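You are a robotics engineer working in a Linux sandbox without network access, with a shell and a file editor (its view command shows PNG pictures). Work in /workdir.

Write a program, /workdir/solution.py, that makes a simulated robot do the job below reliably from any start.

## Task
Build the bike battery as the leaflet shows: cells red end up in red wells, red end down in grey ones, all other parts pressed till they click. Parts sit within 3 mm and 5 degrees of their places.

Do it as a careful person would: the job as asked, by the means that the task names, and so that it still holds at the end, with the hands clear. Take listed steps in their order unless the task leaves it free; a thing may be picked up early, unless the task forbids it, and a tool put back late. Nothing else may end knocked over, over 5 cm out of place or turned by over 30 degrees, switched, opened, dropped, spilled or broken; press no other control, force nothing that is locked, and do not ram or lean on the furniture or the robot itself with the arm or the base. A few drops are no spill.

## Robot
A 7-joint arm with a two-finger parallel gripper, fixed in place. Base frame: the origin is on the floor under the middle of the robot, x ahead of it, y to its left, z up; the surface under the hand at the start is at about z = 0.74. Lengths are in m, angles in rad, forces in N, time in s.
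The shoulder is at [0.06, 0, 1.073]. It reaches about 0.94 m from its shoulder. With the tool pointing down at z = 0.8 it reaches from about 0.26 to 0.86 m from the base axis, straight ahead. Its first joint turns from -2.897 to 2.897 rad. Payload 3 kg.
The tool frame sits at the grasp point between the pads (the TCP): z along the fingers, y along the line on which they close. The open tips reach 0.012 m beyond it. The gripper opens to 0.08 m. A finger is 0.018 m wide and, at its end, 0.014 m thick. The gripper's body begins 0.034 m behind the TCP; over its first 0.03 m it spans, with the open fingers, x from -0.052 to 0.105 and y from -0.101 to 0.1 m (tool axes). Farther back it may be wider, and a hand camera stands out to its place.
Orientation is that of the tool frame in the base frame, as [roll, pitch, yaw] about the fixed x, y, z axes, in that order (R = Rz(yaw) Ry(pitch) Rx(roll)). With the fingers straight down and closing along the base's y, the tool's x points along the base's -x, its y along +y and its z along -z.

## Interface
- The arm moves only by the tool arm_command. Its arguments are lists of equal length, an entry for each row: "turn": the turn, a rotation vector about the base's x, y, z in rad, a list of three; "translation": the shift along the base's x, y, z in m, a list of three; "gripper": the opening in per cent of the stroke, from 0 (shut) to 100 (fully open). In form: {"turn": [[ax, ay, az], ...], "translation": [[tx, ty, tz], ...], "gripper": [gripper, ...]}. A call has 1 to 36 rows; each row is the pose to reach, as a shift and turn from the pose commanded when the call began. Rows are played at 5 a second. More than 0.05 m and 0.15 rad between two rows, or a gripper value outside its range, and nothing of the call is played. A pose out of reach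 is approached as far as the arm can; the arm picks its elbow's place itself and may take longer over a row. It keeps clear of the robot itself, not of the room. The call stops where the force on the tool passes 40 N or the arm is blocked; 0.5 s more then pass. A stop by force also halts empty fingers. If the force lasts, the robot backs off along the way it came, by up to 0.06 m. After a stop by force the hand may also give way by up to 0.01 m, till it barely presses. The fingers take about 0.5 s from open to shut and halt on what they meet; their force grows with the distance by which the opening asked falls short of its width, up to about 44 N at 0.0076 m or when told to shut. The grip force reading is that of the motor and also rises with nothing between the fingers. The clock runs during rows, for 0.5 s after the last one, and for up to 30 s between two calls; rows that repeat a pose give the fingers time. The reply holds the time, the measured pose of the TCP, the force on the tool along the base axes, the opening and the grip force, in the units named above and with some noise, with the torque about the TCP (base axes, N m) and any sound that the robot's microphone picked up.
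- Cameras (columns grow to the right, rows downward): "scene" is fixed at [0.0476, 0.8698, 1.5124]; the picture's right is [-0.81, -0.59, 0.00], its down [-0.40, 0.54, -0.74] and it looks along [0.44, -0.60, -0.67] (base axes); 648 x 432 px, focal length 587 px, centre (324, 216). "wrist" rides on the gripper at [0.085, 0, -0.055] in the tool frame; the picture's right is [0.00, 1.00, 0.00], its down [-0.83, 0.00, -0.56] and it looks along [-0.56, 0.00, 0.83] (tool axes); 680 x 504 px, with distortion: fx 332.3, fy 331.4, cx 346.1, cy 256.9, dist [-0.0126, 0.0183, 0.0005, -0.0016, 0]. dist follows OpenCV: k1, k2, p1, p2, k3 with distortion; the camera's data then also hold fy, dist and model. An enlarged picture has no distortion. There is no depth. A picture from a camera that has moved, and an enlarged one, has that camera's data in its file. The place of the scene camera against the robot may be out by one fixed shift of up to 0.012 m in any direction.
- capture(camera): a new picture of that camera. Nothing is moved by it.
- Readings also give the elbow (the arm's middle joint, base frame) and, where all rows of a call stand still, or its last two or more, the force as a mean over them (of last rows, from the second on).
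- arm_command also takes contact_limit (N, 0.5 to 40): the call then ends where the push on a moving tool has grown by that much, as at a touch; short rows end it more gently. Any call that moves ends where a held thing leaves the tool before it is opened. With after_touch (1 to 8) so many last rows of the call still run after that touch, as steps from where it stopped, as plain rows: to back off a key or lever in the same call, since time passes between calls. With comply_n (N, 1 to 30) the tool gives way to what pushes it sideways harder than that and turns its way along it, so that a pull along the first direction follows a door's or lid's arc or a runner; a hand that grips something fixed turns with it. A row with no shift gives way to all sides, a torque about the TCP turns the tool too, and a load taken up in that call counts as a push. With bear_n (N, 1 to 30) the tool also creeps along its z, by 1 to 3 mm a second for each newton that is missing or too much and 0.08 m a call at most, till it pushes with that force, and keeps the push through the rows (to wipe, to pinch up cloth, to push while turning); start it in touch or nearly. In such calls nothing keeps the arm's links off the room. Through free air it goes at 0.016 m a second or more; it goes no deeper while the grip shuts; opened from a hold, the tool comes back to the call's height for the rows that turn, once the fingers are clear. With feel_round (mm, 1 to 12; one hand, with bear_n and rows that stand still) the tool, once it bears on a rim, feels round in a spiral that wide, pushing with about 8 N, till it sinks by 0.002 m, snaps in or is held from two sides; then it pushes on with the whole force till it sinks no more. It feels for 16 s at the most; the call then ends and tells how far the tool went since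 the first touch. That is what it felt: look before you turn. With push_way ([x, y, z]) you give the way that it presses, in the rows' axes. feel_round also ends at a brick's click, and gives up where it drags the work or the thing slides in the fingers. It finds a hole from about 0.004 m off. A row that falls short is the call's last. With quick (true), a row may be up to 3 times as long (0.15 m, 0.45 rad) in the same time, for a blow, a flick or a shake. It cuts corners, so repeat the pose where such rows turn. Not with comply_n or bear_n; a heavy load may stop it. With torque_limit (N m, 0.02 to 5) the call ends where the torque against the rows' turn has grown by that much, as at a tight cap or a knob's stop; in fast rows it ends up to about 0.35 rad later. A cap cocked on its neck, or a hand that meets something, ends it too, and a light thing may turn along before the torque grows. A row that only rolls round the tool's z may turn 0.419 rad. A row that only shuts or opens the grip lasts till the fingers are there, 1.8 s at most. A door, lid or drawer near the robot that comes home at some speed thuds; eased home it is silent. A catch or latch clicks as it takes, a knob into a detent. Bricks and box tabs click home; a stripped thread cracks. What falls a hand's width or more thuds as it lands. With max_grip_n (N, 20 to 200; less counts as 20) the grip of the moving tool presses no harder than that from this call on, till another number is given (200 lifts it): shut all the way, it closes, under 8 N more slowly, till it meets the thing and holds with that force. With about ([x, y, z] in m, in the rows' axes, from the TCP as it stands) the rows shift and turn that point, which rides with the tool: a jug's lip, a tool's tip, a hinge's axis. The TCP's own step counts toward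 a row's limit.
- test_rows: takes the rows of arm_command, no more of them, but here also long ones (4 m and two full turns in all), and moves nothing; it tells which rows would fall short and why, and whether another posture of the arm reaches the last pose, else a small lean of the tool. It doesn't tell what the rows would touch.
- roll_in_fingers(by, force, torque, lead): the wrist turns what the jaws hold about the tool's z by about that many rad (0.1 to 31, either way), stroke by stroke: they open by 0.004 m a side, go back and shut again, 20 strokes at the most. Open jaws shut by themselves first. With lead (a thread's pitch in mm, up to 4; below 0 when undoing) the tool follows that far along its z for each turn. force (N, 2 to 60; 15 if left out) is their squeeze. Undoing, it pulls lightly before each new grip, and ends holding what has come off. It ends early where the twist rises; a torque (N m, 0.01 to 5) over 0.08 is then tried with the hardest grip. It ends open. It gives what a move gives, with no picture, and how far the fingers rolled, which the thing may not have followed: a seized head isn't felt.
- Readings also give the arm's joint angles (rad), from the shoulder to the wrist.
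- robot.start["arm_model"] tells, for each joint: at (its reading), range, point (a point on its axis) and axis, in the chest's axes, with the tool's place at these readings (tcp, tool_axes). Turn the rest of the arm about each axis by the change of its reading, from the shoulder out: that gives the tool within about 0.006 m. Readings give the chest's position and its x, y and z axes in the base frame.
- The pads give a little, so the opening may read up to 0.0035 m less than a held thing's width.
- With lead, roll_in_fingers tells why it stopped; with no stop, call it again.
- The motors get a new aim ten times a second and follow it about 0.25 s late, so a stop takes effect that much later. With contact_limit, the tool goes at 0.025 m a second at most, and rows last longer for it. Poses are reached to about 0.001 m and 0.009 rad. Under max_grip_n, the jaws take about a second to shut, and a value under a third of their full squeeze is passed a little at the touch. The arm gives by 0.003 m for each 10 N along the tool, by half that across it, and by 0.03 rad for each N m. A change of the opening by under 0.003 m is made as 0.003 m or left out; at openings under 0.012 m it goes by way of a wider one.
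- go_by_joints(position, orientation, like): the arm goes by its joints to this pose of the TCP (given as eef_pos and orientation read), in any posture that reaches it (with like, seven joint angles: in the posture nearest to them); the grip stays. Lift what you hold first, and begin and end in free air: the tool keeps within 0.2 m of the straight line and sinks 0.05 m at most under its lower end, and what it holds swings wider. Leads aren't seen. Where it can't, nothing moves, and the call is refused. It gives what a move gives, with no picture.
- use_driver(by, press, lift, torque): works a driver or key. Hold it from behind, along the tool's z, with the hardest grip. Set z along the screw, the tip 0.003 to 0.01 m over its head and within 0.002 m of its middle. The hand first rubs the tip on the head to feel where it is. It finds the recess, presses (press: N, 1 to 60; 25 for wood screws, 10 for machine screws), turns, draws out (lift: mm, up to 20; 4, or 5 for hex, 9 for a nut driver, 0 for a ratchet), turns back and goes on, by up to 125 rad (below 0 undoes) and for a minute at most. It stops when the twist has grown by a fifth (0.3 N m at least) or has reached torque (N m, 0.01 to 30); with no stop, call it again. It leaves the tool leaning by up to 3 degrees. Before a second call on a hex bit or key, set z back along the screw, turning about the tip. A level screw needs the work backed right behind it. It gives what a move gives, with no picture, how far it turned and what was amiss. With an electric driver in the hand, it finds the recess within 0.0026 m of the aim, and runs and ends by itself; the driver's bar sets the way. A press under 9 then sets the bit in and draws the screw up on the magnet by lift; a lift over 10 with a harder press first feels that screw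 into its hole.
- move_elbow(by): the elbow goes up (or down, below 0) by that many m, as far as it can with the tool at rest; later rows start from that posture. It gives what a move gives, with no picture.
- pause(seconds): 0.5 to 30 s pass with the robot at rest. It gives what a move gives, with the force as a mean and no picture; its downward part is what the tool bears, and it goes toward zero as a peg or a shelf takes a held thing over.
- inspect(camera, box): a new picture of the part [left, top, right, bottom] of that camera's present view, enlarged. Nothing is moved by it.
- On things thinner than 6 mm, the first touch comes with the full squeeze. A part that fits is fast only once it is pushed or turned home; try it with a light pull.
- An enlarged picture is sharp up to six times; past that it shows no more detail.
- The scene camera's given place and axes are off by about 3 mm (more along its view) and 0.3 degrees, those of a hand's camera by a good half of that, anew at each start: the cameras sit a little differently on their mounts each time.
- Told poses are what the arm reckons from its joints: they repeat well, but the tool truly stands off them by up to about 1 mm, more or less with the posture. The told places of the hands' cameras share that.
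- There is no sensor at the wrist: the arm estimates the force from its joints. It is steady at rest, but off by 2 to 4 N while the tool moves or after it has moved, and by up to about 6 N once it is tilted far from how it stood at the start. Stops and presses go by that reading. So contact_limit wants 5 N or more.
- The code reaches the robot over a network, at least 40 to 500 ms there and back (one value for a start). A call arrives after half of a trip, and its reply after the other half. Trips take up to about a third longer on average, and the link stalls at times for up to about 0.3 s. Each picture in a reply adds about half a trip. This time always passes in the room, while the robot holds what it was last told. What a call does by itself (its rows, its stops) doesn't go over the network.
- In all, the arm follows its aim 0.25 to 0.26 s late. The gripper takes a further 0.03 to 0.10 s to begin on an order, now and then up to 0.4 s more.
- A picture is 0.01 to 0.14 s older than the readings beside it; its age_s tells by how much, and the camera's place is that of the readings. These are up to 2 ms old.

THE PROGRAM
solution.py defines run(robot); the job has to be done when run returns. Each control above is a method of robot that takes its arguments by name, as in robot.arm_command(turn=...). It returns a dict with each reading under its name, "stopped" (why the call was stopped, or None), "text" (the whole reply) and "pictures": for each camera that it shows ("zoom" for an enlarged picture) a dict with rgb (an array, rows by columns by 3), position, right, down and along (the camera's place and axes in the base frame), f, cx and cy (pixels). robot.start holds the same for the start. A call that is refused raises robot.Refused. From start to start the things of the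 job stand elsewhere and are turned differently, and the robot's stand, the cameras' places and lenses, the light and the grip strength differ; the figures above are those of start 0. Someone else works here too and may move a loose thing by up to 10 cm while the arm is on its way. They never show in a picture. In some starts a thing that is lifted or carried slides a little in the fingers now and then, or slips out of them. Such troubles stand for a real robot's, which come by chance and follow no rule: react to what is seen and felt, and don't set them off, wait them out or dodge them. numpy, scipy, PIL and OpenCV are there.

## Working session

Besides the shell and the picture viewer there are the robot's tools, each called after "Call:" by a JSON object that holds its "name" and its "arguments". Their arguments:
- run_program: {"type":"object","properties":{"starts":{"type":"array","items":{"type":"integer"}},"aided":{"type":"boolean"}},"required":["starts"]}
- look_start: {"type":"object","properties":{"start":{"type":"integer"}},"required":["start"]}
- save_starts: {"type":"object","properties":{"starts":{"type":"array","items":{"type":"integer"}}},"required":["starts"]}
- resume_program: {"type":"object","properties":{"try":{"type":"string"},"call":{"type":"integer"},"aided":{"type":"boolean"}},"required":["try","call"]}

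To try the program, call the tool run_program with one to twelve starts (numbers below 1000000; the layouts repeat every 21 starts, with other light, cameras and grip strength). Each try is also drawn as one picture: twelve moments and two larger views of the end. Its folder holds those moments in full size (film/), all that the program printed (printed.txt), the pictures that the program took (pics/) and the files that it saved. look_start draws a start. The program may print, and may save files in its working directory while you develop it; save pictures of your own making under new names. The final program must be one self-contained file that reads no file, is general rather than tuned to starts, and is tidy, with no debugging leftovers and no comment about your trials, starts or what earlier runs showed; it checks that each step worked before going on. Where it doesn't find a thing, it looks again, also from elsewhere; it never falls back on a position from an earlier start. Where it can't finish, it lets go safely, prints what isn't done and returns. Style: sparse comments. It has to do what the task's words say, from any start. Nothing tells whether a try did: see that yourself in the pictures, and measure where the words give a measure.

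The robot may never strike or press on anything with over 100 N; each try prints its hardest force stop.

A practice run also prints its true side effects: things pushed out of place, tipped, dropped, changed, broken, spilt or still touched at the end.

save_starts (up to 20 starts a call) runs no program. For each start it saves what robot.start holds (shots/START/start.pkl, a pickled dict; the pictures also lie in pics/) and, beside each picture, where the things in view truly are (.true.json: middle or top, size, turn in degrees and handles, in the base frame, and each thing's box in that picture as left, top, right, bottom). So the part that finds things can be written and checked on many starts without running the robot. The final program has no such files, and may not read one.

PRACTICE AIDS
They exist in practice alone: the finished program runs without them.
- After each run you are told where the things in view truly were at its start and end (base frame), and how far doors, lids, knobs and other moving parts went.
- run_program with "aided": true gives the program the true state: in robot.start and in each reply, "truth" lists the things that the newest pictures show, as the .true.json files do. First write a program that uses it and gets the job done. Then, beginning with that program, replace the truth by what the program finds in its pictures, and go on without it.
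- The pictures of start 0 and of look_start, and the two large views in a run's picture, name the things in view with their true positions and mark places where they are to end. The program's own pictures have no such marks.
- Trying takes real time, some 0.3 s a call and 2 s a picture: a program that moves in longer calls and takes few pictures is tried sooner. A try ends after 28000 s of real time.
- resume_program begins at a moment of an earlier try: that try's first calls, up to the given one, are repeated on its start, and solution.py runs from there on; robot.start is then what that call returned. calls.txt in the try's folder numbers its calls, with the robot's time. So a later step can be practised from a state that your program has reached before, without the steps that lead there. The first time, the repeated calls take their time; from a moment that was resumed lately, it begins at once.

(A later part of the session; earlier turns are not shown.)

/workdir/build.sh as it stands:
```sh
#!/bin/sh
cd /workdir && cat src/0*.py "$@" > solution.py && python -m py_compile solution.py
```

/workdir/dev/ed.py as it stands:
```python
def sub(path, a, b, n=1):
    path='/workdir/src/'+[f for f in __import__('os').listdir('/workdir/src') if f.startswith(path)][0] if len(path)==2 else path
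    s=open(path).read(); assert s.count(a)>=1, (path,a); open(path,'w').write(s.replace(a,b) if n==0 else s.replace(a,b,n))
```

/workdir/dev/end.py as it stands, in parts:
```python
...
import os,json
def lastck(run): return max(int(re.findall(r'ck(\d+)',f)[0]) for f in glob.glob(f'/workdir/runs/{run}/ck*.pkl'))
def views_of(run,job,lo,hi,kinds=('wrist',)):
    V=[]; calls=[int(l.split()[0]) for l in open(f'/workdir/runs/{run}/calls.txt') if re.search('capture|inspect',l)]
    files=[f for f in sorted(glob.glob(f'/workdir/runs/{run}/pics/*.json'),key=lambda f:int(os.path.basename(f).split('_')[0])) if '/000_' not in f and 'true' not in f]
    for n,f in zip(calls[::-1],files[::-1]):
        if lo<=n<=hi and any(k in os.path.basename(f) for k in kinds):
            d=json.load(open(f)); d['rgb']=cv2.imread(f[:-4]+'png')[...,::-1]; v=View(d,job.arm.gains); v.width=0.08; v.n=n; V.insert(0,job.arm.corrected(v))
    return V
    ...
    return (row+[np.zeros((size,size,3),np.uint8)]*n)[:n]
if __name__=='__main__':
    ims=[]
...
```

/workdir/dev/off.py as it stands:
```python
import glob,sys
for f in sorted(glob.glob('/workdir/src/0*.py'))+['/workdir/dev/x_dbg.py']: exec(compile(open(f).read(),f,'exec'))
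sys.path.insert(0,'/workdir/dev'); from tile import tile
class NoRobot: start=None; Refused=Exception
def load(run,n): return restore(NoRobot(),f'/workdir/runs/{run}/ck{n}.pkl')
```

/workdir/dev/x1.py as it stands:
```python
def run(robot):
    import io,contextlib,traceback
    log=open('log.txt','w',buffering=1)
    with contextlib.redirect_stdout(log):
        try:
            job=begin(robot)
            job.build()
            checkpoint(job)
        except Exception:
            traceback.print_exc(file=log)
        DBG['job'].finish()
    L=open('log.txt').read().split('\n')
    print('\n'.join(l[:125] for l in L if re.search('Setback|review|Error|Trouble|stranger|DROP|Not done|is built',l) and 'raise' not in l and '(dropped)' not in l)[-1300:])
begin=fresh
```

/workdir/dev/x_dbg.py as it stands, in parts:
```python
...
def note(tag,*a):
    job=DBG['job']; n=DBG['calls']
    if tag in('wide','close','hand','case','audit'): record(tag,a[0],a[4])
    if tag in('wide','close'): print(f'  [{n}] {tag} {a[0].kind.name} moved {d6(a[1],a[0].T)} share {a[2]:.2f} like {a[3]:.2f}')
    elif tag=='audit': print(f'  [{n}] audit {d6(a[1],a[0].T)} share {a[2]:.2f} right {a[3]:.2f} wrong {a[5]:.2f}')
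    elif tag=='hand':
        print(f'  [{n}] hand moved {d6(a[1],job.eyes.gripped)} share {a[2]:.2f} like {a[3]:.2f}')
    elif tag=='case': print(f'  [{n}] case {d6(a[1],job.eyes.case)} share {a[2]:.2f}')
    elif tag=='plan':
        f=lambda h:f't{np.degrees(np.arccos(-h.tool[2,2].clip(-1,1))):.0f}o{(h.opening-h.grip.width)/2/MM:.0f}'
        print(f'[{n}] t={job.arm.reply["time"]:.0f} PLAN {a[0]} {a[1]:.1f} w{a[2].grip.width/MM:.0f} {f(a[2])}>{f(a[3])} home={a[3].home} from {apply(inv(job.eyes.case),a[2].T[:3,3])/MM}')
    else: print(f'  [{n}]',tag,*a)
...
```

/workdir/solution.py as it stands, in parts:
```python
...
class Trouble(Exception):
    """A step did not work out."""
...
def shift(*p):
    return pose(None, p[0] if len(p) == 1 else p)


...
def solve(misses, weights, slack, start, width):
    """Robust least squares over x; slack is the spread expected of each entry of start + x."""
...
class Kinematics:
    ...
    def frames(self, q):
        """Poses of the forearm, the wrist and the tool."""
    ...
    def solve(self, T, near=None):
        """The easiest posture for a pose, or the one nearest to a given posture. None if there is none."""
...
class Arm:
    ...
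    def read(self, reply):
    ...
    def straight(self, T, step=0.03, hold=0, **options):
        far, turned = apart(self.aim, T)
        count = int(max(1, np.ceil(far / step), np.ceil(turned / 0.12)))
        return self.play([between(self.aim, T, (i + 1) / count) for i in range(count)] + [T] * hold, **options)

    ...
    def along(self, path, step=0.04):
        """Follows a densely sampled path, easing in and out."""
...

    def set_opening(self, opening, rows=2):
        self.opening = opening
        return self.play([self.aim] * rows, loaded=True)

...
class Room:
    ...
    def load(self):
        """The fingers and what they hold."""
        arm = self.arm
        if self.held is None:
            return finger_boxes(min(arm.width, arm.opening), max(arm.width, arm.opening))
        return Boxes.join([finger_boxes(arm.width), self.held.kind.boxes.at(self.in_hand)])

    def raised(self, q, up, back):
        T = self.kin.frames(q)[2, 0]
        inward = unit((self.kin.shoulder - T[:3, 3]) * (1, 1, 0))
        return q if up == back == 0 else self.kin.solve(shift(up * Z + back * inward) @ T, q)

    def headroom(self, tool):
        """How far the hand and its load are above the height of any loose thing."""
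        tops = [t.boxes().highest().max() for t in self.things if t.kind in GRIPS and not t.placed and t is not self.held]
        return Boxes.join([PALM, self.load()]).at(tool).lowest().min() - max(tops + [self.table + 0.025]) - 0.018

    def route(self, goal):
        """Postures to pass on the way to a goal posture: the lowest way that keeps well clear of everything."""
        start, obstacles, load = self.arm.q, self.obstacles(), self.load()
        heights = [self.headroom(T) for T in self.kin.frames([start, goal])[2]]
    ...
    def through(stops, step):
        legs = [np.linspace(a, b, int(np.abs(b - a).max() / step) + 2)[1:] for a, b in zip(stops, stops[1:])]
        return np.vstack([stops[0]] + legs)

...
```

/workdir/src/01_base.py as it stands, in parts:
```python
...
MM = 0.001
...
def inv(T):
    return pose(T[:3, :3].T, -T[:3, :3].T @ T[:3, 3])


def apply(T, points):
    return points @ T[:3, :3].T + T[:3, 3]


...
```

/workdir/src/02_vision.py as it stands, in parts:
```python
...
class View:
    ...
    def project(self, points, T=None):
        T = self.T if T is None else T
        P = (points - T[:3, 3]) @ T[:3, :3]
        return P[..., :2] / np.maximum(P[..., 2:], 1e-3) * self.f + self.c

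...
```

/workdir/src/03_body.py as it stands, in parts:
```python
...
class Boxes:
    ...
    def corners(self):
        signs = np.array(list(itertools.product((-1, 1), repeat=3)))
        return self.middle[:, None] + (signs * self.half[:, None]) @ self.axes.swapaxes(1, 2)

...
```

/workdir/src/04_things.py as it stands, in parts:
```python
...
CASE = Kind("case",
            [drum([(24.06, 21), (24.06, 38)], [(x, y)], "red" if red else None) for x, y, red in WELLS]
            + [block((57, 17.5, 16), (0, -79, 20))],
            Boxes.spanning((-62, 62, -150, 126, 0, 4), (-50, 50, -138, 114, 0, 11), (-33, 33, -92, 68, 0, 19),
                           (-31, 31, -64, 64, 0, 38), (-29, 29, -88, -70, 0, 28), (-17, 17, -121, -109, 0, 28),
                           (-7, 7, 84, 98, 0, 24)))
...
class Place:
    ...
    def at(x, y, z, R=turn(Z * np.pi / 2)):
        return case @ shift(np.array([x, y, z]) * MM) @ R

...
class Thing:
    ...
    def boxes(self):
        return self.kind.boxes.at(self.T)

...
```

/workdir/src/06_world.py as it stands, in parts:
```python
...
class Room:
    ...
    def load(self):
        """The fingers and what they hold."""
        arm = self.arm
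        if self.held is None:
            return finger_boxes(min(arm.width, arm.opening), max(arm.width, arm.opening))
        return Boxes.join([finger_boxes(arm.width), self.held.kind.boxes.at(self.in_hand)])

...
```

```bash
cd /workdir && cp -r src /tmp/src_bak5 && cat > /tmp/e.py <<'E'
exec(open('/workdir/dev/ed.py').read())
sub('06','''        arm = self.arm
        q = self.kin.solve(T) if q is None else q
        for attempt in range(3):
            stops = None if q is None else self.route(q)
            if stops is None:
                raise Trouble("no clear way to a pose")
            path = list(self.kin.frames(self.through(stops, 0.02))[2])
            path[0] = arm.aim
            if attempt == 0:
                there = arm.along(path)
            else:
                there = all(arm.by_joints(self.kin.frames(s)[2, 0], s) for s in stops[1:])
            if arm.stopped:
                raise Trouble(f"the arm was stopped on its way ({arm.stopped})")
            if there and (attempt or np.abs(arm.q - q)[3:].max() < 0.25):
                return
        raise Trouble("the arm did not reach a pose")
''','''        """Goes to a pose and posture. In rows the elbow drifts as the wrist swings, so wide swings go by the joints."""
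        arm = self.arm
        q = self.kin.solve(T) if q is None else q
        if q is None:
            raise Trouble("a pose is out of reach")
        by_joints = abs(q[4] - arm.q[4]) > 1.2
        for attempt in range(4):
            stops = self.route(q)
            if stops is None:
                arm.rise()
                continue
            if by_joints:
                there = all(arm.by_joints(self.kin.frames(s)[2, 0], s) for s in stops[1:])
            else:
                there = arm.along([arm.aim, *self.kin.frames(self.through(stops, 0.02)[1:])[2]])
            note('way', attempt, by_joints, there, stops, arm.q)
            if arm.stopped:
                raise Trouble(f"the arm was stopped on its way ({arm.stopped})")
            if there and (attempt > 1 or by_joints or np.abs(arm.q - q)[3:].max() < 0.25):
                return
            by_joints = not by_joints
        raise Trouble("no way to a pose was found")
''')
sub('05','''    def set_opening(self''','''    def rise(self):
        """Takes the hand and the elbow up, out of a cramped posture."""
        self.straight(shift(0, 0, 0.06) @ self.aim, step=0.02)
        self.read(self.robot.move_elbow(by=0.3))
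        self.aim = self.T

    def set_opening(self''')
sub('/workdir/dev/x_dbg.py','''    elif tag=='case':''','''    elif tag=='way':
        with open('ways.pkl','ab') as f: pickle.dump((n,job.room.held is not None,job.arm.reply['time'])+a,f)
        if not a[2] or a[0]>1: print(f'  [{n}] way',a[:3])
    elif tag=='case':''')
E
python /tmp/e.py && ./build.sh dev/x_dbg.py dev/x1.py && grep -n "def by_joints" -A14 solution.py | head -20
```

```text
800:    def by_joints(self, T, q):
801-        try:
802-            self.read(self.robot.go_by_joints(position=T[:3, 3].tolist(), like=q.tolist(),
803-                                              orientation=Rotation.from_matrix(T[:3, :3]).as_euler("xyz").tolist()))
804-        except self.robot.Refused:
805-            return False
806-        far, turned = apart(self.T, T)
807-        there = far < 3 * MM and turned < 2 * DEG
808-        self.aim = T if there else self.T
809-        return there and not self.stopped
810-
811-    def rise(self):
812-        """Takes the hand and the elbow up, out of a cramped posture."""
813-        self.straight(shift(0, 0, 0.06) @ self.aim, step=0.02)
814-        self.read(self.robot.move_elbow(by=0.3))
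```

Call:
{"name": "run_program", "arguments": {"starts": [51,52,53,54,65]}}

```text
start 51: the program ran to its end; ended at 1150 s after 670 calls; force stops 1, the hardest at 40 N; side effects: none; picture: runs/035_start51/film.png
truly, at the start (base frame, m): battery cell middle [0.045, 0.524, 0.772], turned 30.0 degrees; battery cell middle [0.194, 0.76, 0.772], turned 146.0 degrees; battery cell middle [0.093, 0.63, 0.776], turned 30.0 degrees; battery cell middle [0.126, 0.665, 0.776], turned 67.0 degrees; battery cell middle [0.127, 0.597, 0.776], turned 104.0 degrees; battery cell middle [0.161, 0.632, 0.776], turned 141.0 degrees; battery cell middle [0.162, 0.564, 0.776], turned 178.0 degrees; battery cell middle [0.195, 0.599, 0.776], turned -145.0 degrees; battery cell middle [0.236, 0.409, 0.772], turned 73.0 degrees; battery cell middle [0.23, 0.565, 0.776], turned -71.0 degrees; cell bridge middle [0.571, 0.018, 0.751], turned 127.0 degrees; cell bridge middle [0.335, 0.265, 0.751], turned -109.0 degrees; cell bridge middle [0.547, 0.448, 0.751], turned 137.0 degrees; cell bridge middle [0.573, 0.144, 0.751], turned -24.0 degrees; cell bridge middle [0.669, 0.264, 0.751], turned 178.0 degrees; control board middle [0.587, 0.402, 0.776], turned -44.0 degrees
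truly, at the end (base frame, m): battery cell middle [0.33, 0.462, 0.786], turned 56.0 degrees; battery cell middle [0.376, 0.362, 0.786], turned 178.0 degrees; battery cell middle [0.403, 0.389, 0.786], turned 87.0 degrees; cell bridge middle [0.316, 0.448, 0.825], turned 135.0 degrees; cell bridge middle [0.39, 0.375, 0.825], turned 135.0 degrees; cell bridge middle [0.371, 0.393, 0.825], turned 135.0 degrees; cell bridge middle [0.353, 0.412, 0.825], turned -45.0 degrees; cell bridge middle [0.334, 0.43, 0.825], turned 135.0 degrees; control board middle [0.409, 0.356, 0.782], turned -45.0 degrees; plug-in fuse middle [0.434, 0.331, 0.772], turned -45.0 degrees; socket cap middle [0.32, 0.551, 0.75], turned 128.0 degrees; battery hood middle [0.313, 0.656, 0.793], turned -150.0 degrees; battery base middle [0.361, 0.403, 0.762], turned -45.0 degrees; cell holder middle [0.144, 0.615, 0.752], turned -44.0 degrees; leaflet middle [0.651, 0.62, 0.873], turned -38.0 degrees; parts holder middle [0.608, 0.381, 0.751], turned -44.0 degrees
Setback: the cell slipped out of the fingers.
Setback: the arm was stopped on its way (stopped in row 9: the held thing left the tool; the commanded pose is now the measur
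Setback: the fingers did not get to the socket cap.
Setback: the fingers did not get to the socket cap.
Setback: the fingers did not get to the socket cap.
Setback: the socket cap was not gripped.
Setback: the fingers did not get to the socket cap.
Setback: the fingers did not get to the socket cap.
<run_path>.Trouble: the socket cap could not be put in its place
Not done: the socket cap; the cover.

start 52: the program ran to its end; ended at 1496 s after 768 calls; force stops 0; side effects: none; picture: runs/035_start52/film.png
truly, at the start (base frame, m): battery cell middle [-0.005, 0.626, 0.772], turned -168.0 degrees; battery cell middle [0.156, 0.835, 0.772], turned -151.0 degrees; battery cell middle [0.072, 0.699, 0.776], turned 28.0 degrees; battery cell middle [0.107, 0.732, 0.776], turned 65.0 degrees; battery cell middle [0.106, 0.664, 0.776], turned 102.0 degrees; battery cell middle [0.14, 0.697, 0.776], turned 139.0 degrees; battery cell middle [0.139, 0.63, 0.776], turned 176.0 degrees; battery cell middle [0.174, 0.663, 0.776], turned -147.0 degrees; battery cell middle [0.233, 0.409, 0.772], turned 130.0 degrees; battery cell middle [0.207, 0.628, 0.776], turned -73.0 degrees; cell bridge middle [0.716, 0.284, 0.751], turned 179.0 degrees; cell bridge middle [0.422, 0.599, 0.751], turned -12.0 degrees; cell bridge middle [0.461, 0.212, 0.751], turned -173.0 degrees; cell bridge middle [0.686, 0.199, 0.751], turned 49.0 degrees; cell bridge middle [0.366, 0.299, 0.751], turned 110.0 degrees; control board middle [0.556, 0.525, 0.776], turned -42.0 degrees
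truly, at the end (base frame, m): plug-in fuse middle [0.434, 0.402, 0.772], turned -45.0 degrees; battery hood middle [0.361, 0.474, 0.808], turned 135.0 degrees; battery base middle [0.361, 0.474, 0.762], turned -45.0 degrees; parts holder middle [0.579, 0.505, 0.751], turned -42.0 degrees; cell holder middle [0.123, 0.681, 0.752], turned -46.0 degrees; leaflet middle [0.59, 0.771, 0.873], turned -57.0 degrees
Setback: the cell slipped out of the fingers.
Setback: the arm was stopped on its way (stopped in row 13: the held thing left the tool; the commanded pose is now the measu
Setback: the arm was stopped on its way (stopped in row 4: the held thing left the tool; the commanded pose is now the measur
Setback: the arm was stopped on its way (the held thing left the tool; the commanded pose is now the measured one).
Setback: the arm was stopped on its way (stopped in row 8: the held thing left the tool; the commanded pose is now the measur
Setback: the fuse slipped out of the fingers.
  [715] review [0.89 0.88 0.9  0.88 0.89 1.    nan 1.   0.94  nan 1.    nan  nan 1.   0.75 0.82 0.96 0.89]
The battery is built.

start 53: the program ran to its end; ended at 1150 s after 661 calls; force stops 4, the hardest at 45 N; side effects: none; picture: runs/035_start53/film.png
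truly, at the start (base frame, m): battery cell middle [0.505, 0.689, 0.772], turned 124.0 degrees; battery cell middle [0.706, 0.612, 0.772], turned -77.0 degrees; battery cell middle [0.576, 0.578, 0.776], turned -16.0 degrees; battery cell middle [0.624, 0.578, 0.776], turned 21.0 degrees; battery cell middle [0.526, 0.481, 0.772], turned -35.0 degrees; battery cell middle [0.624, 0.53, 0.776], turned 95.0 degrees; battery cell middle [0.576, 0.482, 0.776], turned 132.0 degrees; battery cell middle [0.781, 0.46, 0.772], turned -172.0 degrees; battery cell middle [0.49, 0.378, 0.772], turned 147.0 degrees; battery cell middle [0.624, 0.434, 0.776], turned -117.0 degrees; cell bridge middle [0.686, -0.121, 0.751], turned 98.0 degrees; cell bridge middle [0.48, 0.248, 0.751], turned 133.0 degrees; cell bridge middle [0.713, 0.141, 0.751], turned 0.0 degrees; cell bridge middle [0.592, -0.045, 0.751], turned -164.0 degrees; cell bridge middle [0.826, -0.119, 0.751], turned -135.0 degrees; control board middle [0.727, 0.043, 0.776], turned -82.0 degrees
truly, at the end (base frame, m): control board middle [0.591, 0.164, 0.782], turned -90.0 degrees; plug-in fuse middle [0.59, 0.128, 0.772], turned -91.0 degrees; socket cap middle [0.591, 0.334, 0.763], turned -102.0 degrees; battery hood middle [0.591, 0.231, 0.808], turned -90.0 degrees; battery base middle [0.591, 0.231, 0.762], turned -90.0 degrees; parts holder middle [0.732, 0.014, 0.751], turned -82.0 degrees; cell holder middle [0.6, 0.53, 0.752], turned -90.0 degrees; leaflet middle [0.957, 0.312, 0.873], turned -89.0 degrees
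  [520] review [0.81 0.88 0.9  0.73 0.91  nan 0.97 1.    nan 1.   1.    nan  nan 0.42 1.   0.7  0.99 0.87]
The battery is built.

start 54: the program ran to its end; ended at 801 s after 552 calls; force stops 0; side effects: none; picture: runs/035_start54/film.png
truly, at the start (base frame, m): battery cell middle [0.454, 0.485, 0.772], turned 81.0 degrees; battery cell middle [0.662, 0.484, 0.772], turned -68.0 degrees; battery cell middle [0.528, 0.376, 0.776], turned -13.0 degrees; battery cell middle [0.576, 0.379, 0.776], turned 24.0 degrees; battery cell middle [0.431, 0.233, 0.772], turned -139.0 degrees; battery cell middle [0.579, 0.331, 0.776], turned 98.0 degrees; battery cell middle [0.533, 0.28, 0.776], turned 135.0 degrees; battery cell middle [0.581, 0.283, 0.776], turned 172.0 degrees; battery cell middle [0.401, 0.086, 0.772], turned 73.0 degrees; battery cell middle [0.584, 0.235, 0.776], turned -114.0 degrees; cell bridge middle [0.44, -0.277, 0.751], turned 74.0 degrees; cell bridge middle [0.699, 0.083, 0.751], turned -46.0 degrees; cell bridge middle [0.416, 0.012, 0.751], turned -131.0 degrees; cell bridge middle [0.653, -0.301, 0.751], turned -101.0 degrees; cell bridge middle [0.439, -0.38, 0.751], turned 134.0 degrees; control board middle [0.632, -0.151, 0.776], turned -80.0 degrees
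truly, at the end (base frame, m): socket cap middle [0.54, 0.133, 0.763], turned 161.0 degrees; battery hood middle [0.54, 0.03, 0.808], turned 90.0 degrees; battery base middle [0.54, 0.03, 0.762], turned -90.0 degrees; parts holder middle [0.638, -0.18, 0.751], turned -80.0 degrees; cell holder middle [0.555, 0.329, 0.752], turned -87.0 degrees; leaflet middle [0.903, -0.025, 0.873], turned -90.0 degrees
  [483] review [0.9  0.77 0.83 0.75 0.95  nan 0.94  nan 0.94 0.99  nan 0.58  nan 1.   1.   0.76 0.98 0.96]
The battery is built.

start 65: the program ran to its end; ended at 992 s after 596 calls; force stops 0; side effects: none; picture: runs/035_start65/film.png
truly, at the start (base frame, m): battery cell middle [0.719, 0.233, 0.772], turned 35.0 degrees; battery cell middle [0.851, 0.054, 0.772], turned -84.0 degrees; battery cell middle [0.674, 0.114, 0.776], turned -62.0 degrees; battery cell middle [0.708, 0.079, 0.776], turned -25.0 degrees; battery cell middle [0.64, 0.08, 0.776], turned 12.0 degrees; battery cell middle [0.673, 0.046, 0.776], turned 49.0 degrees; battery cell middle [0.606, 0.047, 0.776], turned 86.0 degrees; battery cell middle [0.639, 0.013, 0.776], turned 123.0 degrees; battery cell middle [0.39, -0.153, 0.772], turned 144.0 degrees; battery cell middle [0.605, -0.021, 0.776], turned -163.0 degrees; cell bridge middle [0.467, -0.614, 0.751], turned -163.0 degrees; cell bridge middle [0.254, -0.285, 0.751], turned 49.0 degrees; cell bridge middle [0.3, -0.476, 0.751], turned 89.0 degrees; cell bridge middle [0.217, -0.584, 0.751], turned 7.0 degrees; cell bridge middle [0.172, -0.367, 0.751], turned -29.0 degrees; control board middle [0.528, -0.395, 0.776], turned -149.0 degrees
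truly, at the end (base frame, m): plug-in fuse middle [0.437, -0.256, 0.772], turned -135.0 degrees; socket cap middle [0.582, -0.11, 0.763], turned 171.0 degrees; battery hood middle [0.509, -0.183, 0.808], turned 45.0 degrees; battery base middle [0.509, -0.183, 0.762], turned -135.0 degrees; parts holder middle [0.502, -0.41, 0.751], turned -149.0 degrees; cell holder middle [0.657, 0.063, 0.752], turned -136.0 degrees; leaflet middle [0.707, -0.488, 0.873], turned -133.0 degrees
Setback: the bridge was not gripped.
  [527] review [0.89 0.81 0.89 0.73 0.87  nan 0.98 0.88 0.91  nan  nan 0.76 0.95  nan 0.97 0.55 0.98 0.93]
The battery is built.
```

```bash
cd /workdir && grep -n "PLAN the socket cap" runs/035_start51/log.txt | head -1; awk '/PLAN the socket cap/{f=1} f' runs/035_start51/log.txt | grep -v "go_by_joints {} at.*| $" | cut -c1-230 | head -70
```

```text
271:[482] t=700 PLAN the socket cap 1.2 w20 t23o8>t23o8 home=True from [ 148.49 -401.26    0.  ]
[482] t=700 PLAN the socket cap 1.2 w20 t23o8>t23o8 home=True from [ 148.49 -401.26    0.  ]
  [486] wide socket cap moved [ 0.03 -0.6  -0.    0.    0.    0.  ] share 1.00 like 1.00
  [488] close socket cap moved [-0.23  0.02 -0.01  0.    0.    0.  ] share 1.00 like 1.00
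  [488] hole 0.96 1.04 False
  [490] down [ 0.11  0.58  0.45 -0.05  0.02  0.14]
  [493] grip 15.1 19.1
  [495] search 0.75 0.94 [-1.29  0.    0.14  0.   -6.69  0.  ]
  [495] hand moved [-0.19  0.03  0.25 -0.01 -0.07 -0.  ] share 0.75 like 0.95
    [496] arm_command {} at [ 155.73 -224.6   184.99] F [1.1 1.6 0.9] w 10.8 | heard: thud stopped in row 9: the held thing left the tool; the commanded pose is now the measured one
  [496] way (0, np.False_, False)
Setback: the arm was stopped on its way (stopped in row 9: the held thing left the tool; the commanded pose is now the measured one).
[514] t=747 PLAN the socket cap 16.2 w18 t0o8>t15o8 home=False from [ 85.54 119.32   9.95]
  [519] wide socket cap moved [ 0.21 -0.22 -0.02  0.   -0.    1.24] share 1.00 like 1.00
  [521] close socket cap moved [ 0.05  0.49 -0.    0.   -0.   -0.28] share 1.00 like 1.00
  [521] hole 0.01 1.04 False
    [523] arm_command {'contact_limit': 9} at [ 77.72 120.64  24.59] F [-0.3  0.3  1.9] w 33.8 | stopped in row 6: touch row's line, as far along as the tool got
  [523] down [ 0.19  0.58  2.66  0.15 -0.    0.14]
Setback: the fingers did not get to the socket cap.
[542] t=818 PLAN the socket cap 16.3 w18 t0o8>t15o8 home=False from [ 85.61 119.69   9.95]
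  [547] wide socket cap moved [ 0.35 -0.36 -0.02  0.   -0.   -0.01] share 1.00 like 1.00
  [549] close socket cap moved [-0.16  0.3   0.04  0.    0.   -0.03] share 1.00 like 1.00
  [549] hole 0.0 1.12 False
    [551] arm_command {'contact_limit': 9} at [ 77.22 120.71  24.49] F [-0.4 -0.7  3.5] w 33.6 | stopped in row 6: touch row's line, as far along as the tool got
  [551] down [ 0.06  0.3   2.52 -0.06  0.07  0.1 ]
Setback: the fingers did not get to the socket cap.
[570] t=889 PLAN the socket cap 18.3 w18 t0o8>t15o8 home=False from [ 85.96 119.28   9.95]
  [575] wide socket cap moved [-0.03 -0.14 -0.01 -0.   -0.    0.13] share 1.00 like 1.00
  [577] close socket cap moved [-0.05 -0.27 -0.1   0.   -0.   -0.09] share 1.00 like 1.00
  [577] hole 0.0 1.03 False
    [579] arm_command {'contact_limit': 9} at [ 77.08 120.29  24.39] F [0.2 0.2 3.5] w 34.1 | stopped in row 6: touch row's line, as far along as the tool got
  [579] down [0.   0.29 2.55 0.02 0.06 0.01]
Setback: the fingers did not get to the socket cap.
[598] t=959 PLAN the socket cap 20.3 w18 t0o8>t15o8 home=False from [ 85.75 119.47   9.95]
  [603] wide socket cap moved [ 0.19 -0.01 -0.   -0.    0.    0.17] share 1.00 like 1.00
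  [605] close socket cap moved [-0.08 -0.18  0.01 -0.    0.   -0.16] share 1.00 like 1.00
  [605] hole 0.0 1.08 False
  [607] down [-0.21  0.59  2.54 -0.17  0.13  0.06]
    [610] arm_command {} at [ 76.8  120.15  23.39] F [ 2.7  4.2 -0.7] w 28.8 | stops so far: 1, the hardest at 40 N stopped in row 1: the force on the tool passed its limit at 40 N (the readings are from after the stop); the comma
  [610] grip 28.799999999999997 0.0
    [611] arm_command {} at [ 78.85 119.79  23.09] F [2.8 3.4 0.4] w 32.6 | stops so far: 1, the hardest at 40 N
    [612] arm_command {} at [ 75.1  121.42  67.29] F [0.  0.4 1.8] w 33.1 | stops so far: 1, the hardest at 40 N
Setback: the socket cap was not gripped.
    [613] arm_command {} at [ 75.67 121.56 166.19] F [ 0.6 -0.2  0.8] w 33.1 | stops so far: 1, the hardest at 40 N
    [614] arm_command {} at [-118.38  399.81  360.09] F [0.2 0.8 1.1] w 79.9 | stops so far: 1, the hardest at 40 N
    [616] arm_command {} at [-118.32  139.81  359.59] F [-0.2  2.3  0.6] w 79.9 | stops so far: 1, the hardest at 40 N
    [618] arm_command {} at [-118.8  -139.92  359.39] F [0.2 1.7 0.8] w 79.9 | stops so far: 1, the hardest at 40 N
    [620] arm_command {} at [-118.03 -400.35  359.99] F [-0.1  0.4  1.2] w 79.9 | stops so far: 1, the hardest at 40 N
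    [622] arm_command {} at [  51.79 -351.23  348.19] F [-1.  -0.7  0.4] w 79.9 | stops so far: 1, the hardest at 40 N
    [623] arm_command {} at [  77.99 -332.76  339.59] F [-0.9  1.5  1.4] w 79.9 | stops so far: 1, the hardest at 40 N
    [625] arm_command {} at [ 39.98 -93.6  339.59] F [0.9 0.4 0.6] w 79.9 | stops so far: 1, the hardest at 40 N
    [627] arm_command {} at [ 40.54  93.78 339.19] F [ 1.2 -0.5  0.4] w 79.9 | stops so far: 1, the hardest at 40 N
    [629] arm_command {} at [ 77.57 342.6  342.29] F [ 1.3 -1.5  1.3] w 79.9 | stops so far: 1, the hardest at 40 N
[630] t=1034 PLAN the socket cap 21.3 w18 t8o8>t22o8 home=False from [ 85.17 120.38   9.95]
    [631] arm_command {} at [ 75.73 114.56 136.89] F [-0.5 -0.3  0.6] w 33.1 | stops so far: 1, the hardest at 40 N
    [632] go_by_joints {} at [ 76.22 114.35 161.79] F [ 0.  -2.1  0.1] w 33.1 | stops so far: 1, the hardest at 40 N
    [633] go_by_joints {} at [ 75.86 113.86 162.09] F [ 0.4  0.1 -0.3] w 33.1 | stops so far: 1, the hardest at 40 N
    [634] go_by_joints {} at [ 75.8  114.35 136.69] F [ 2.2 -0.5  1. ] w 33.1 | stops so far: 1, the hardest at 40 N
  [635] wide socket cap moved [-0.68  0.01 -0.01 -0.   -0.    0.74] share 1.00 like 1.00
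    [636] arm_command {} at [ 75.23 114.64  63.79] F [-0.5 -0.2 -0.9] w 33.1 | stops so far: 1, the hardest at 40 N
  [637] close socket cap moved [ 0.57 -0.24 -0.06 -0.    0.   -0.16] share 0.99 like 1.00
  [637] hole 0.01 0.99 False
    [638] arm_command {} at [ 76.01 116.97  47.79] F [ 1.3 -0.8  2.4] w 33.1 | stops so far: 1, the hardest at 40 N
    [639] arm_command {'contact_limit': 9} at [ 76.23 119.87  25.49] F [ 1.3 -0.1  4. ] w 33.1 | stops so far: 1, the hardest at 40 N stopped in row 6: touch row's line, as far along as the tool got
  [639] down [ 0.37 -0.11  6.19 -0.14  0.    0.28]
    [640] arm_command {} at [ 74.1  113.79  63.69] F [ 1.4 -0.8  2.2] w 33.1 | stops so far: 1, the hardest at 40 N
Setback: the fingers did not get to the socket cap.
    [641] arm_command {} at [ 74.66 114.07 167.19] F [ 1.  -1.4 -0.1] w 33.1 | stops so far: 1, the hardest at 40 N
    [642] arm_command {} at [-117.18  400.31  359.69] F [0.5 0.4 1.8] w 79.9 | stops so far: 1, the hardest at 40 N
    [644] arm_command {} at [-118.53  139.74  360.19] F [-1.5  0.6  1. ] w 79.9 | stops so far: 1, the hardest at 40 N
    [646] arm_command {} at [-117.88 -139.57  359.89] F [ 0.2 -0.5  1.4] w 79.9 | stops so far: 1, the hardest at 40 N
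```

View /workdir/runs/035_start51/film.png

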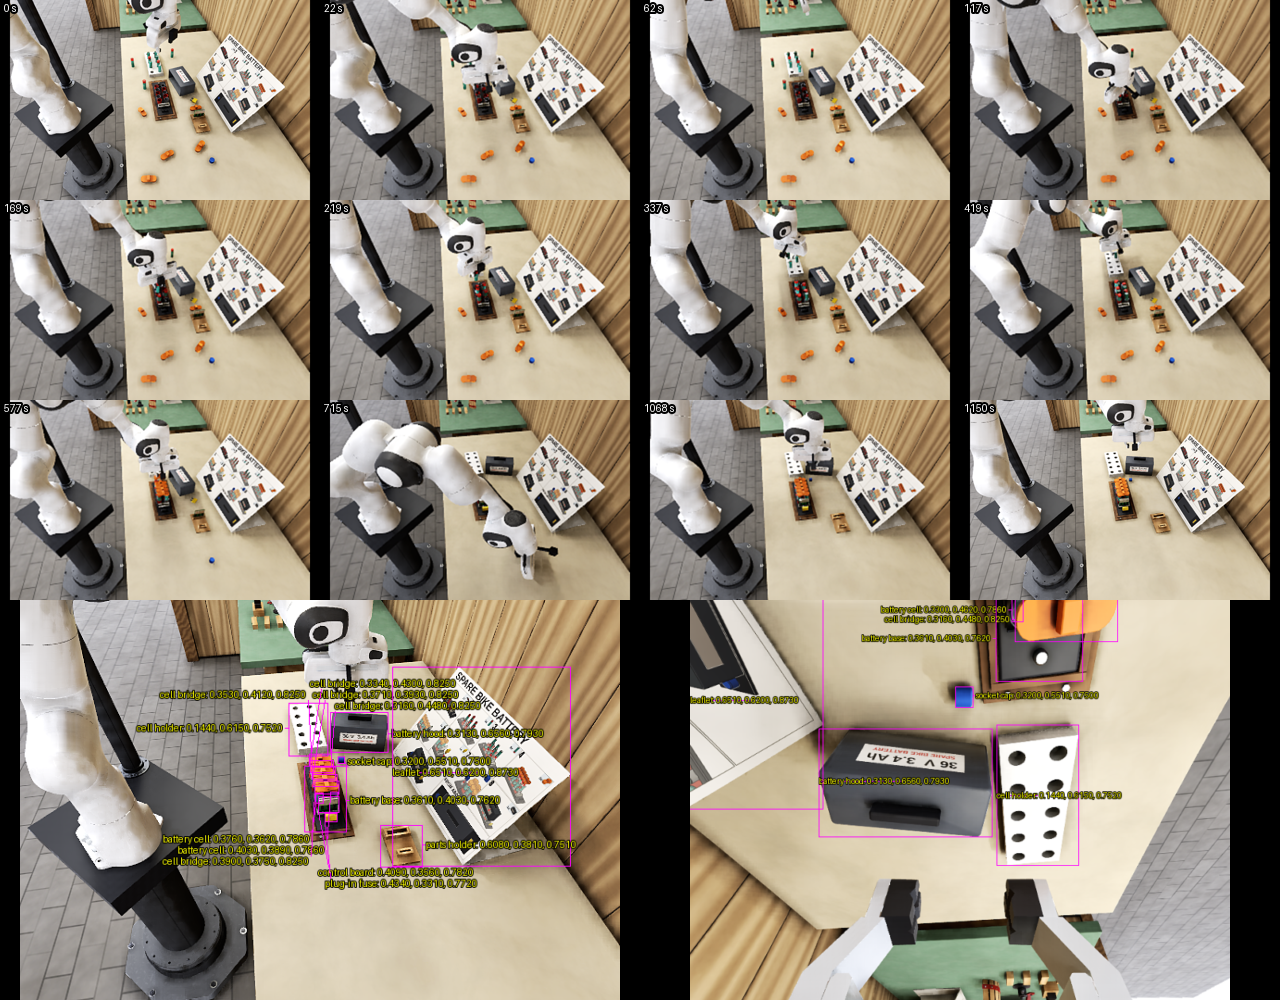

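```bash
cd /workdir && export OMP_NUM_THREADS=1 OPENBLAS_NUM_THREADS=1 && cat > dev/q2.py <<'E'
exec(open('/workdir/dev/end.py').read().split("if __name__")[0])
run='035_start51'; job=load(run,514); B=job.eyes.case
V=views_of(run,job,0,30,('zoom',))+views_of(run,job,516,522,('wrist','zoom'))
ims=[]
for v in V:
    im=np.clip(v.rgb[...,::-1]**0.6*255,0,255).astype(np.uint8); k=2; im=cv2.resize(im,None,fx=k,fy=k,interpolation=cv2.INTER_CUBIC)
    for c,col in zip(CASE.boxes.at(B).corners()[:3],((0,255,0),(255,0,255),(255,255,0))):
        u=v.project(c[[1,3,7,5]])*k+0.5
        cv2.polylines(im,[np.int32(u*16)],True,col,1,cv2.LINE_AA,4)
    ims.append(im)
print(len(ims),[v.n for v in V])
pickle.dump(ims,open('/tmp/ims.pkl','wb'))
cv2.imwrite('v/a.png',np.vstack([np.hstack([cv2.resize(i,(900,667)) for i in r]) for r in ((ims[0],ims[3]),(ims[4],ims[-2]))]))
E
python dev/q2.py
```

```text
10 [4, 8, 12, 14, 16, 18, 20, 22, 519, 521]
```

View /workdir/v/a.png

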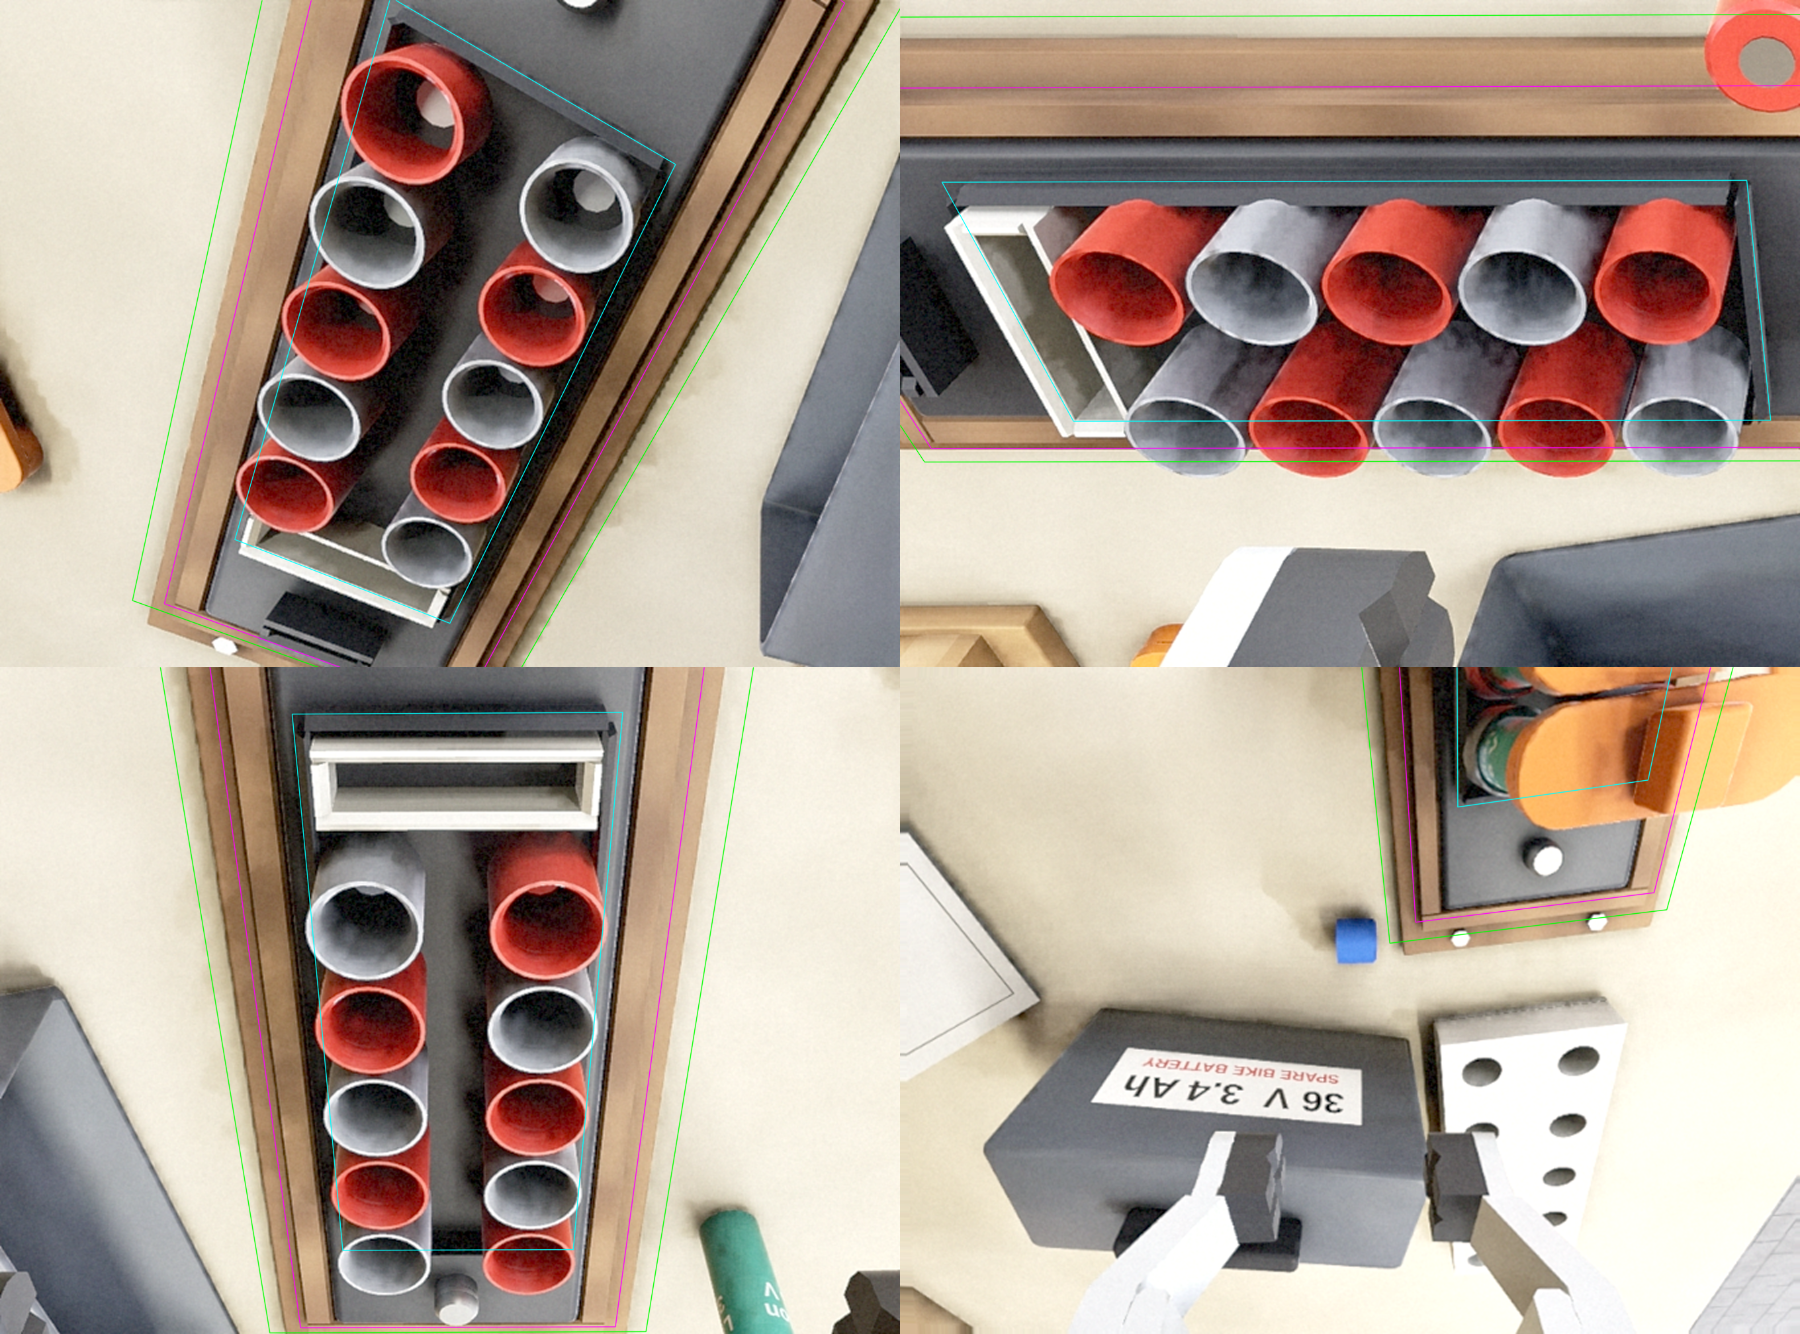

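```bash
cd /workdir && export OMP_NUM_THREADS=1 OPENBLAS_NUM_THREADS=1 && cat > dev/q3.py <<'E'
exec(open('/workdir/dev/end.py').read().split("if __name__")[0])
def firstck(run): return min(int(re.findall(r'ck(\d+)',f)[0]) for f in glob.glob(f'/workdir/runs/{run}/ck*.pkl'))
def rect(v,B,z,k=2.6,xs=(-80,80),ys=(-175,155)):
    x,y=np.meshgrid(np.arange(xs[0],xs[1],1/k),np.arange(ys[1],ys[0],-1/k))
    u=v.project(apply(B,np.stack([x,y,0*x+z],-1).reshape(-1,3)*MM)).reshape(x.shape+(2,)).astype(np.float32)
    im=cv2.remap(np.clip(v.rgb[...,::-1]**0.6*255,0,255).astype(np.uint8),u[...,0],u[...,1],cv2.INTER_CUBIC)
    P=lambda x,y:(int((x-xs[0])*k),int((ys[1]-y)*k))
    cv2.rectangle(im,P(-62,-150),P(62,126),(0,255,0)); cv2.rectangle(im,P(-50,-138),P(50,114),(255,0,255))
    return im
if __name__=='__main__':
  ims=[]
  for a in sys.argv[1:]:
    run=a.replace('.','_start'); n=firstck(run); job=load(run,n); B=job.eyes.case
    V=views_of(run,job,0,n,('wrist',))
    v=min(V,key=lambda v:np.linalg.norm(apply(inv(B),v.T[:3,3])[:2]/MM-(0,-12)))
    ims.append(rect(v,B,5))
  cv2.imwrite('v/a.png',np.vstack([np.hstack(ims[i:i+4]) for i in range(0,len(ims),4)]))
E
python dev/q3.py 035.51 035.52 035.53 035.54 035.65 029.45 029.46 029.47
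```

```text
(no output)
```

View /workdir/v/a.png

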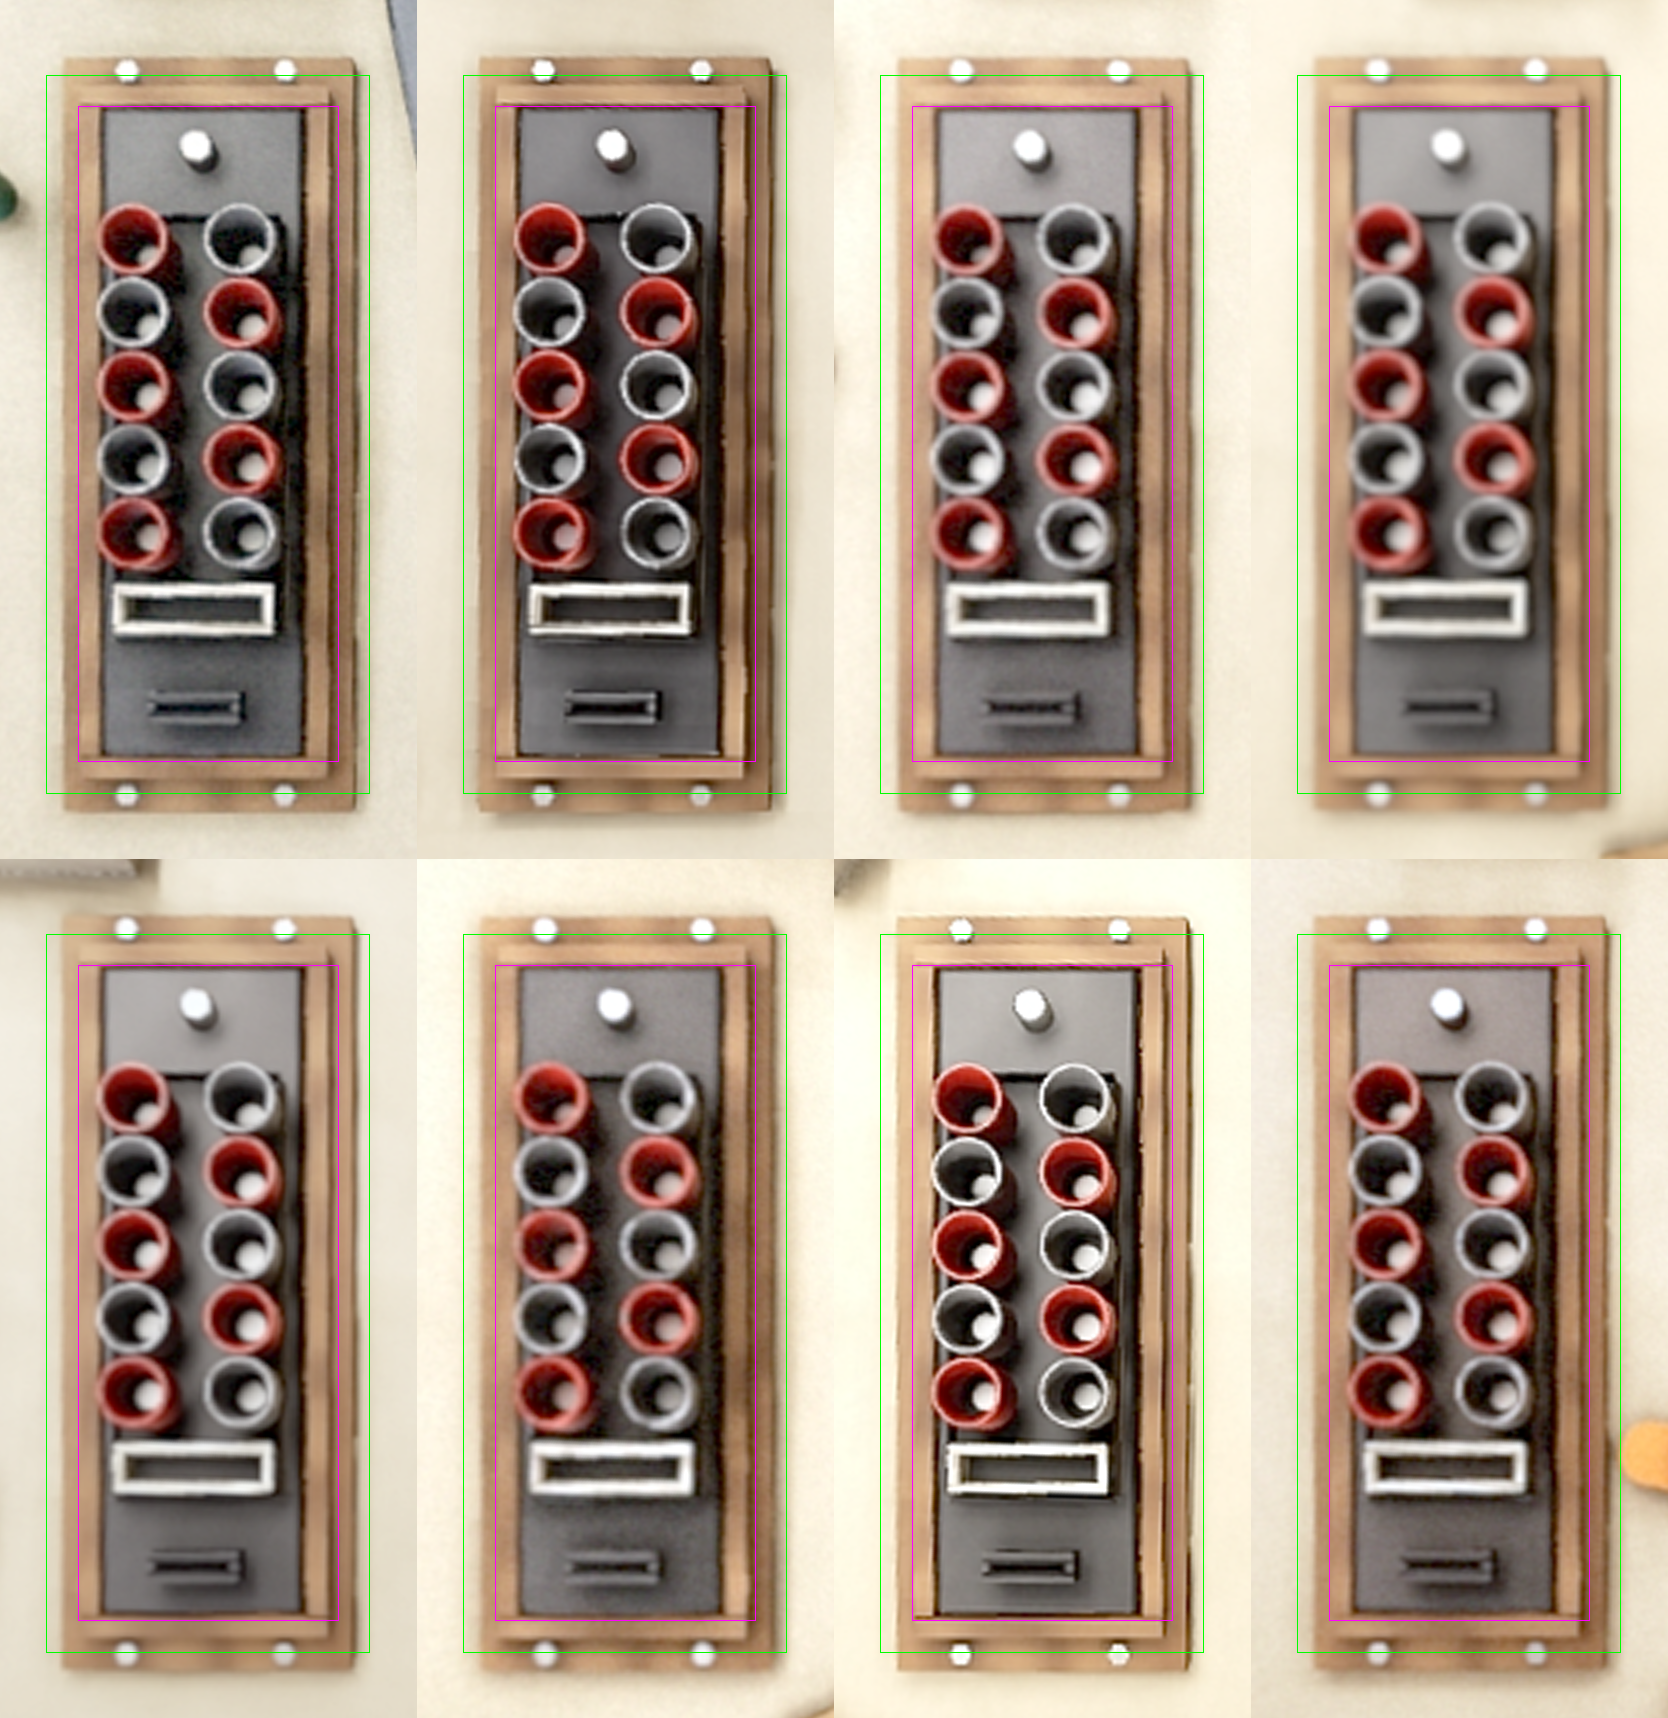

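```bash
cd /workdir && export OMP_NUM_THREADS=1 OPENBLAS_NUM_THREADS=1 && sed -i 's/ims.append(rect(v,B,5))/ims.append(rect(v,B,5,1.6))/; s/ims\[i:i+4\]) for i in range(0,len(ims),4)/ims[i:i+6]) for i in range(0,len(ims),6)/' dev/q3.py && python dev/q3.py 028.42 028.43 029.48 029.49 027.29 027.34 027.35 028.36 028.37 028.38 028.39 028.40; ls runs | head -12
```

```text
002_start0
003_start0
004_start0
005_start0
006_start0
007_start1
008_start0
008_start1
008_start2
008_start3
008_start4
008_start5
```

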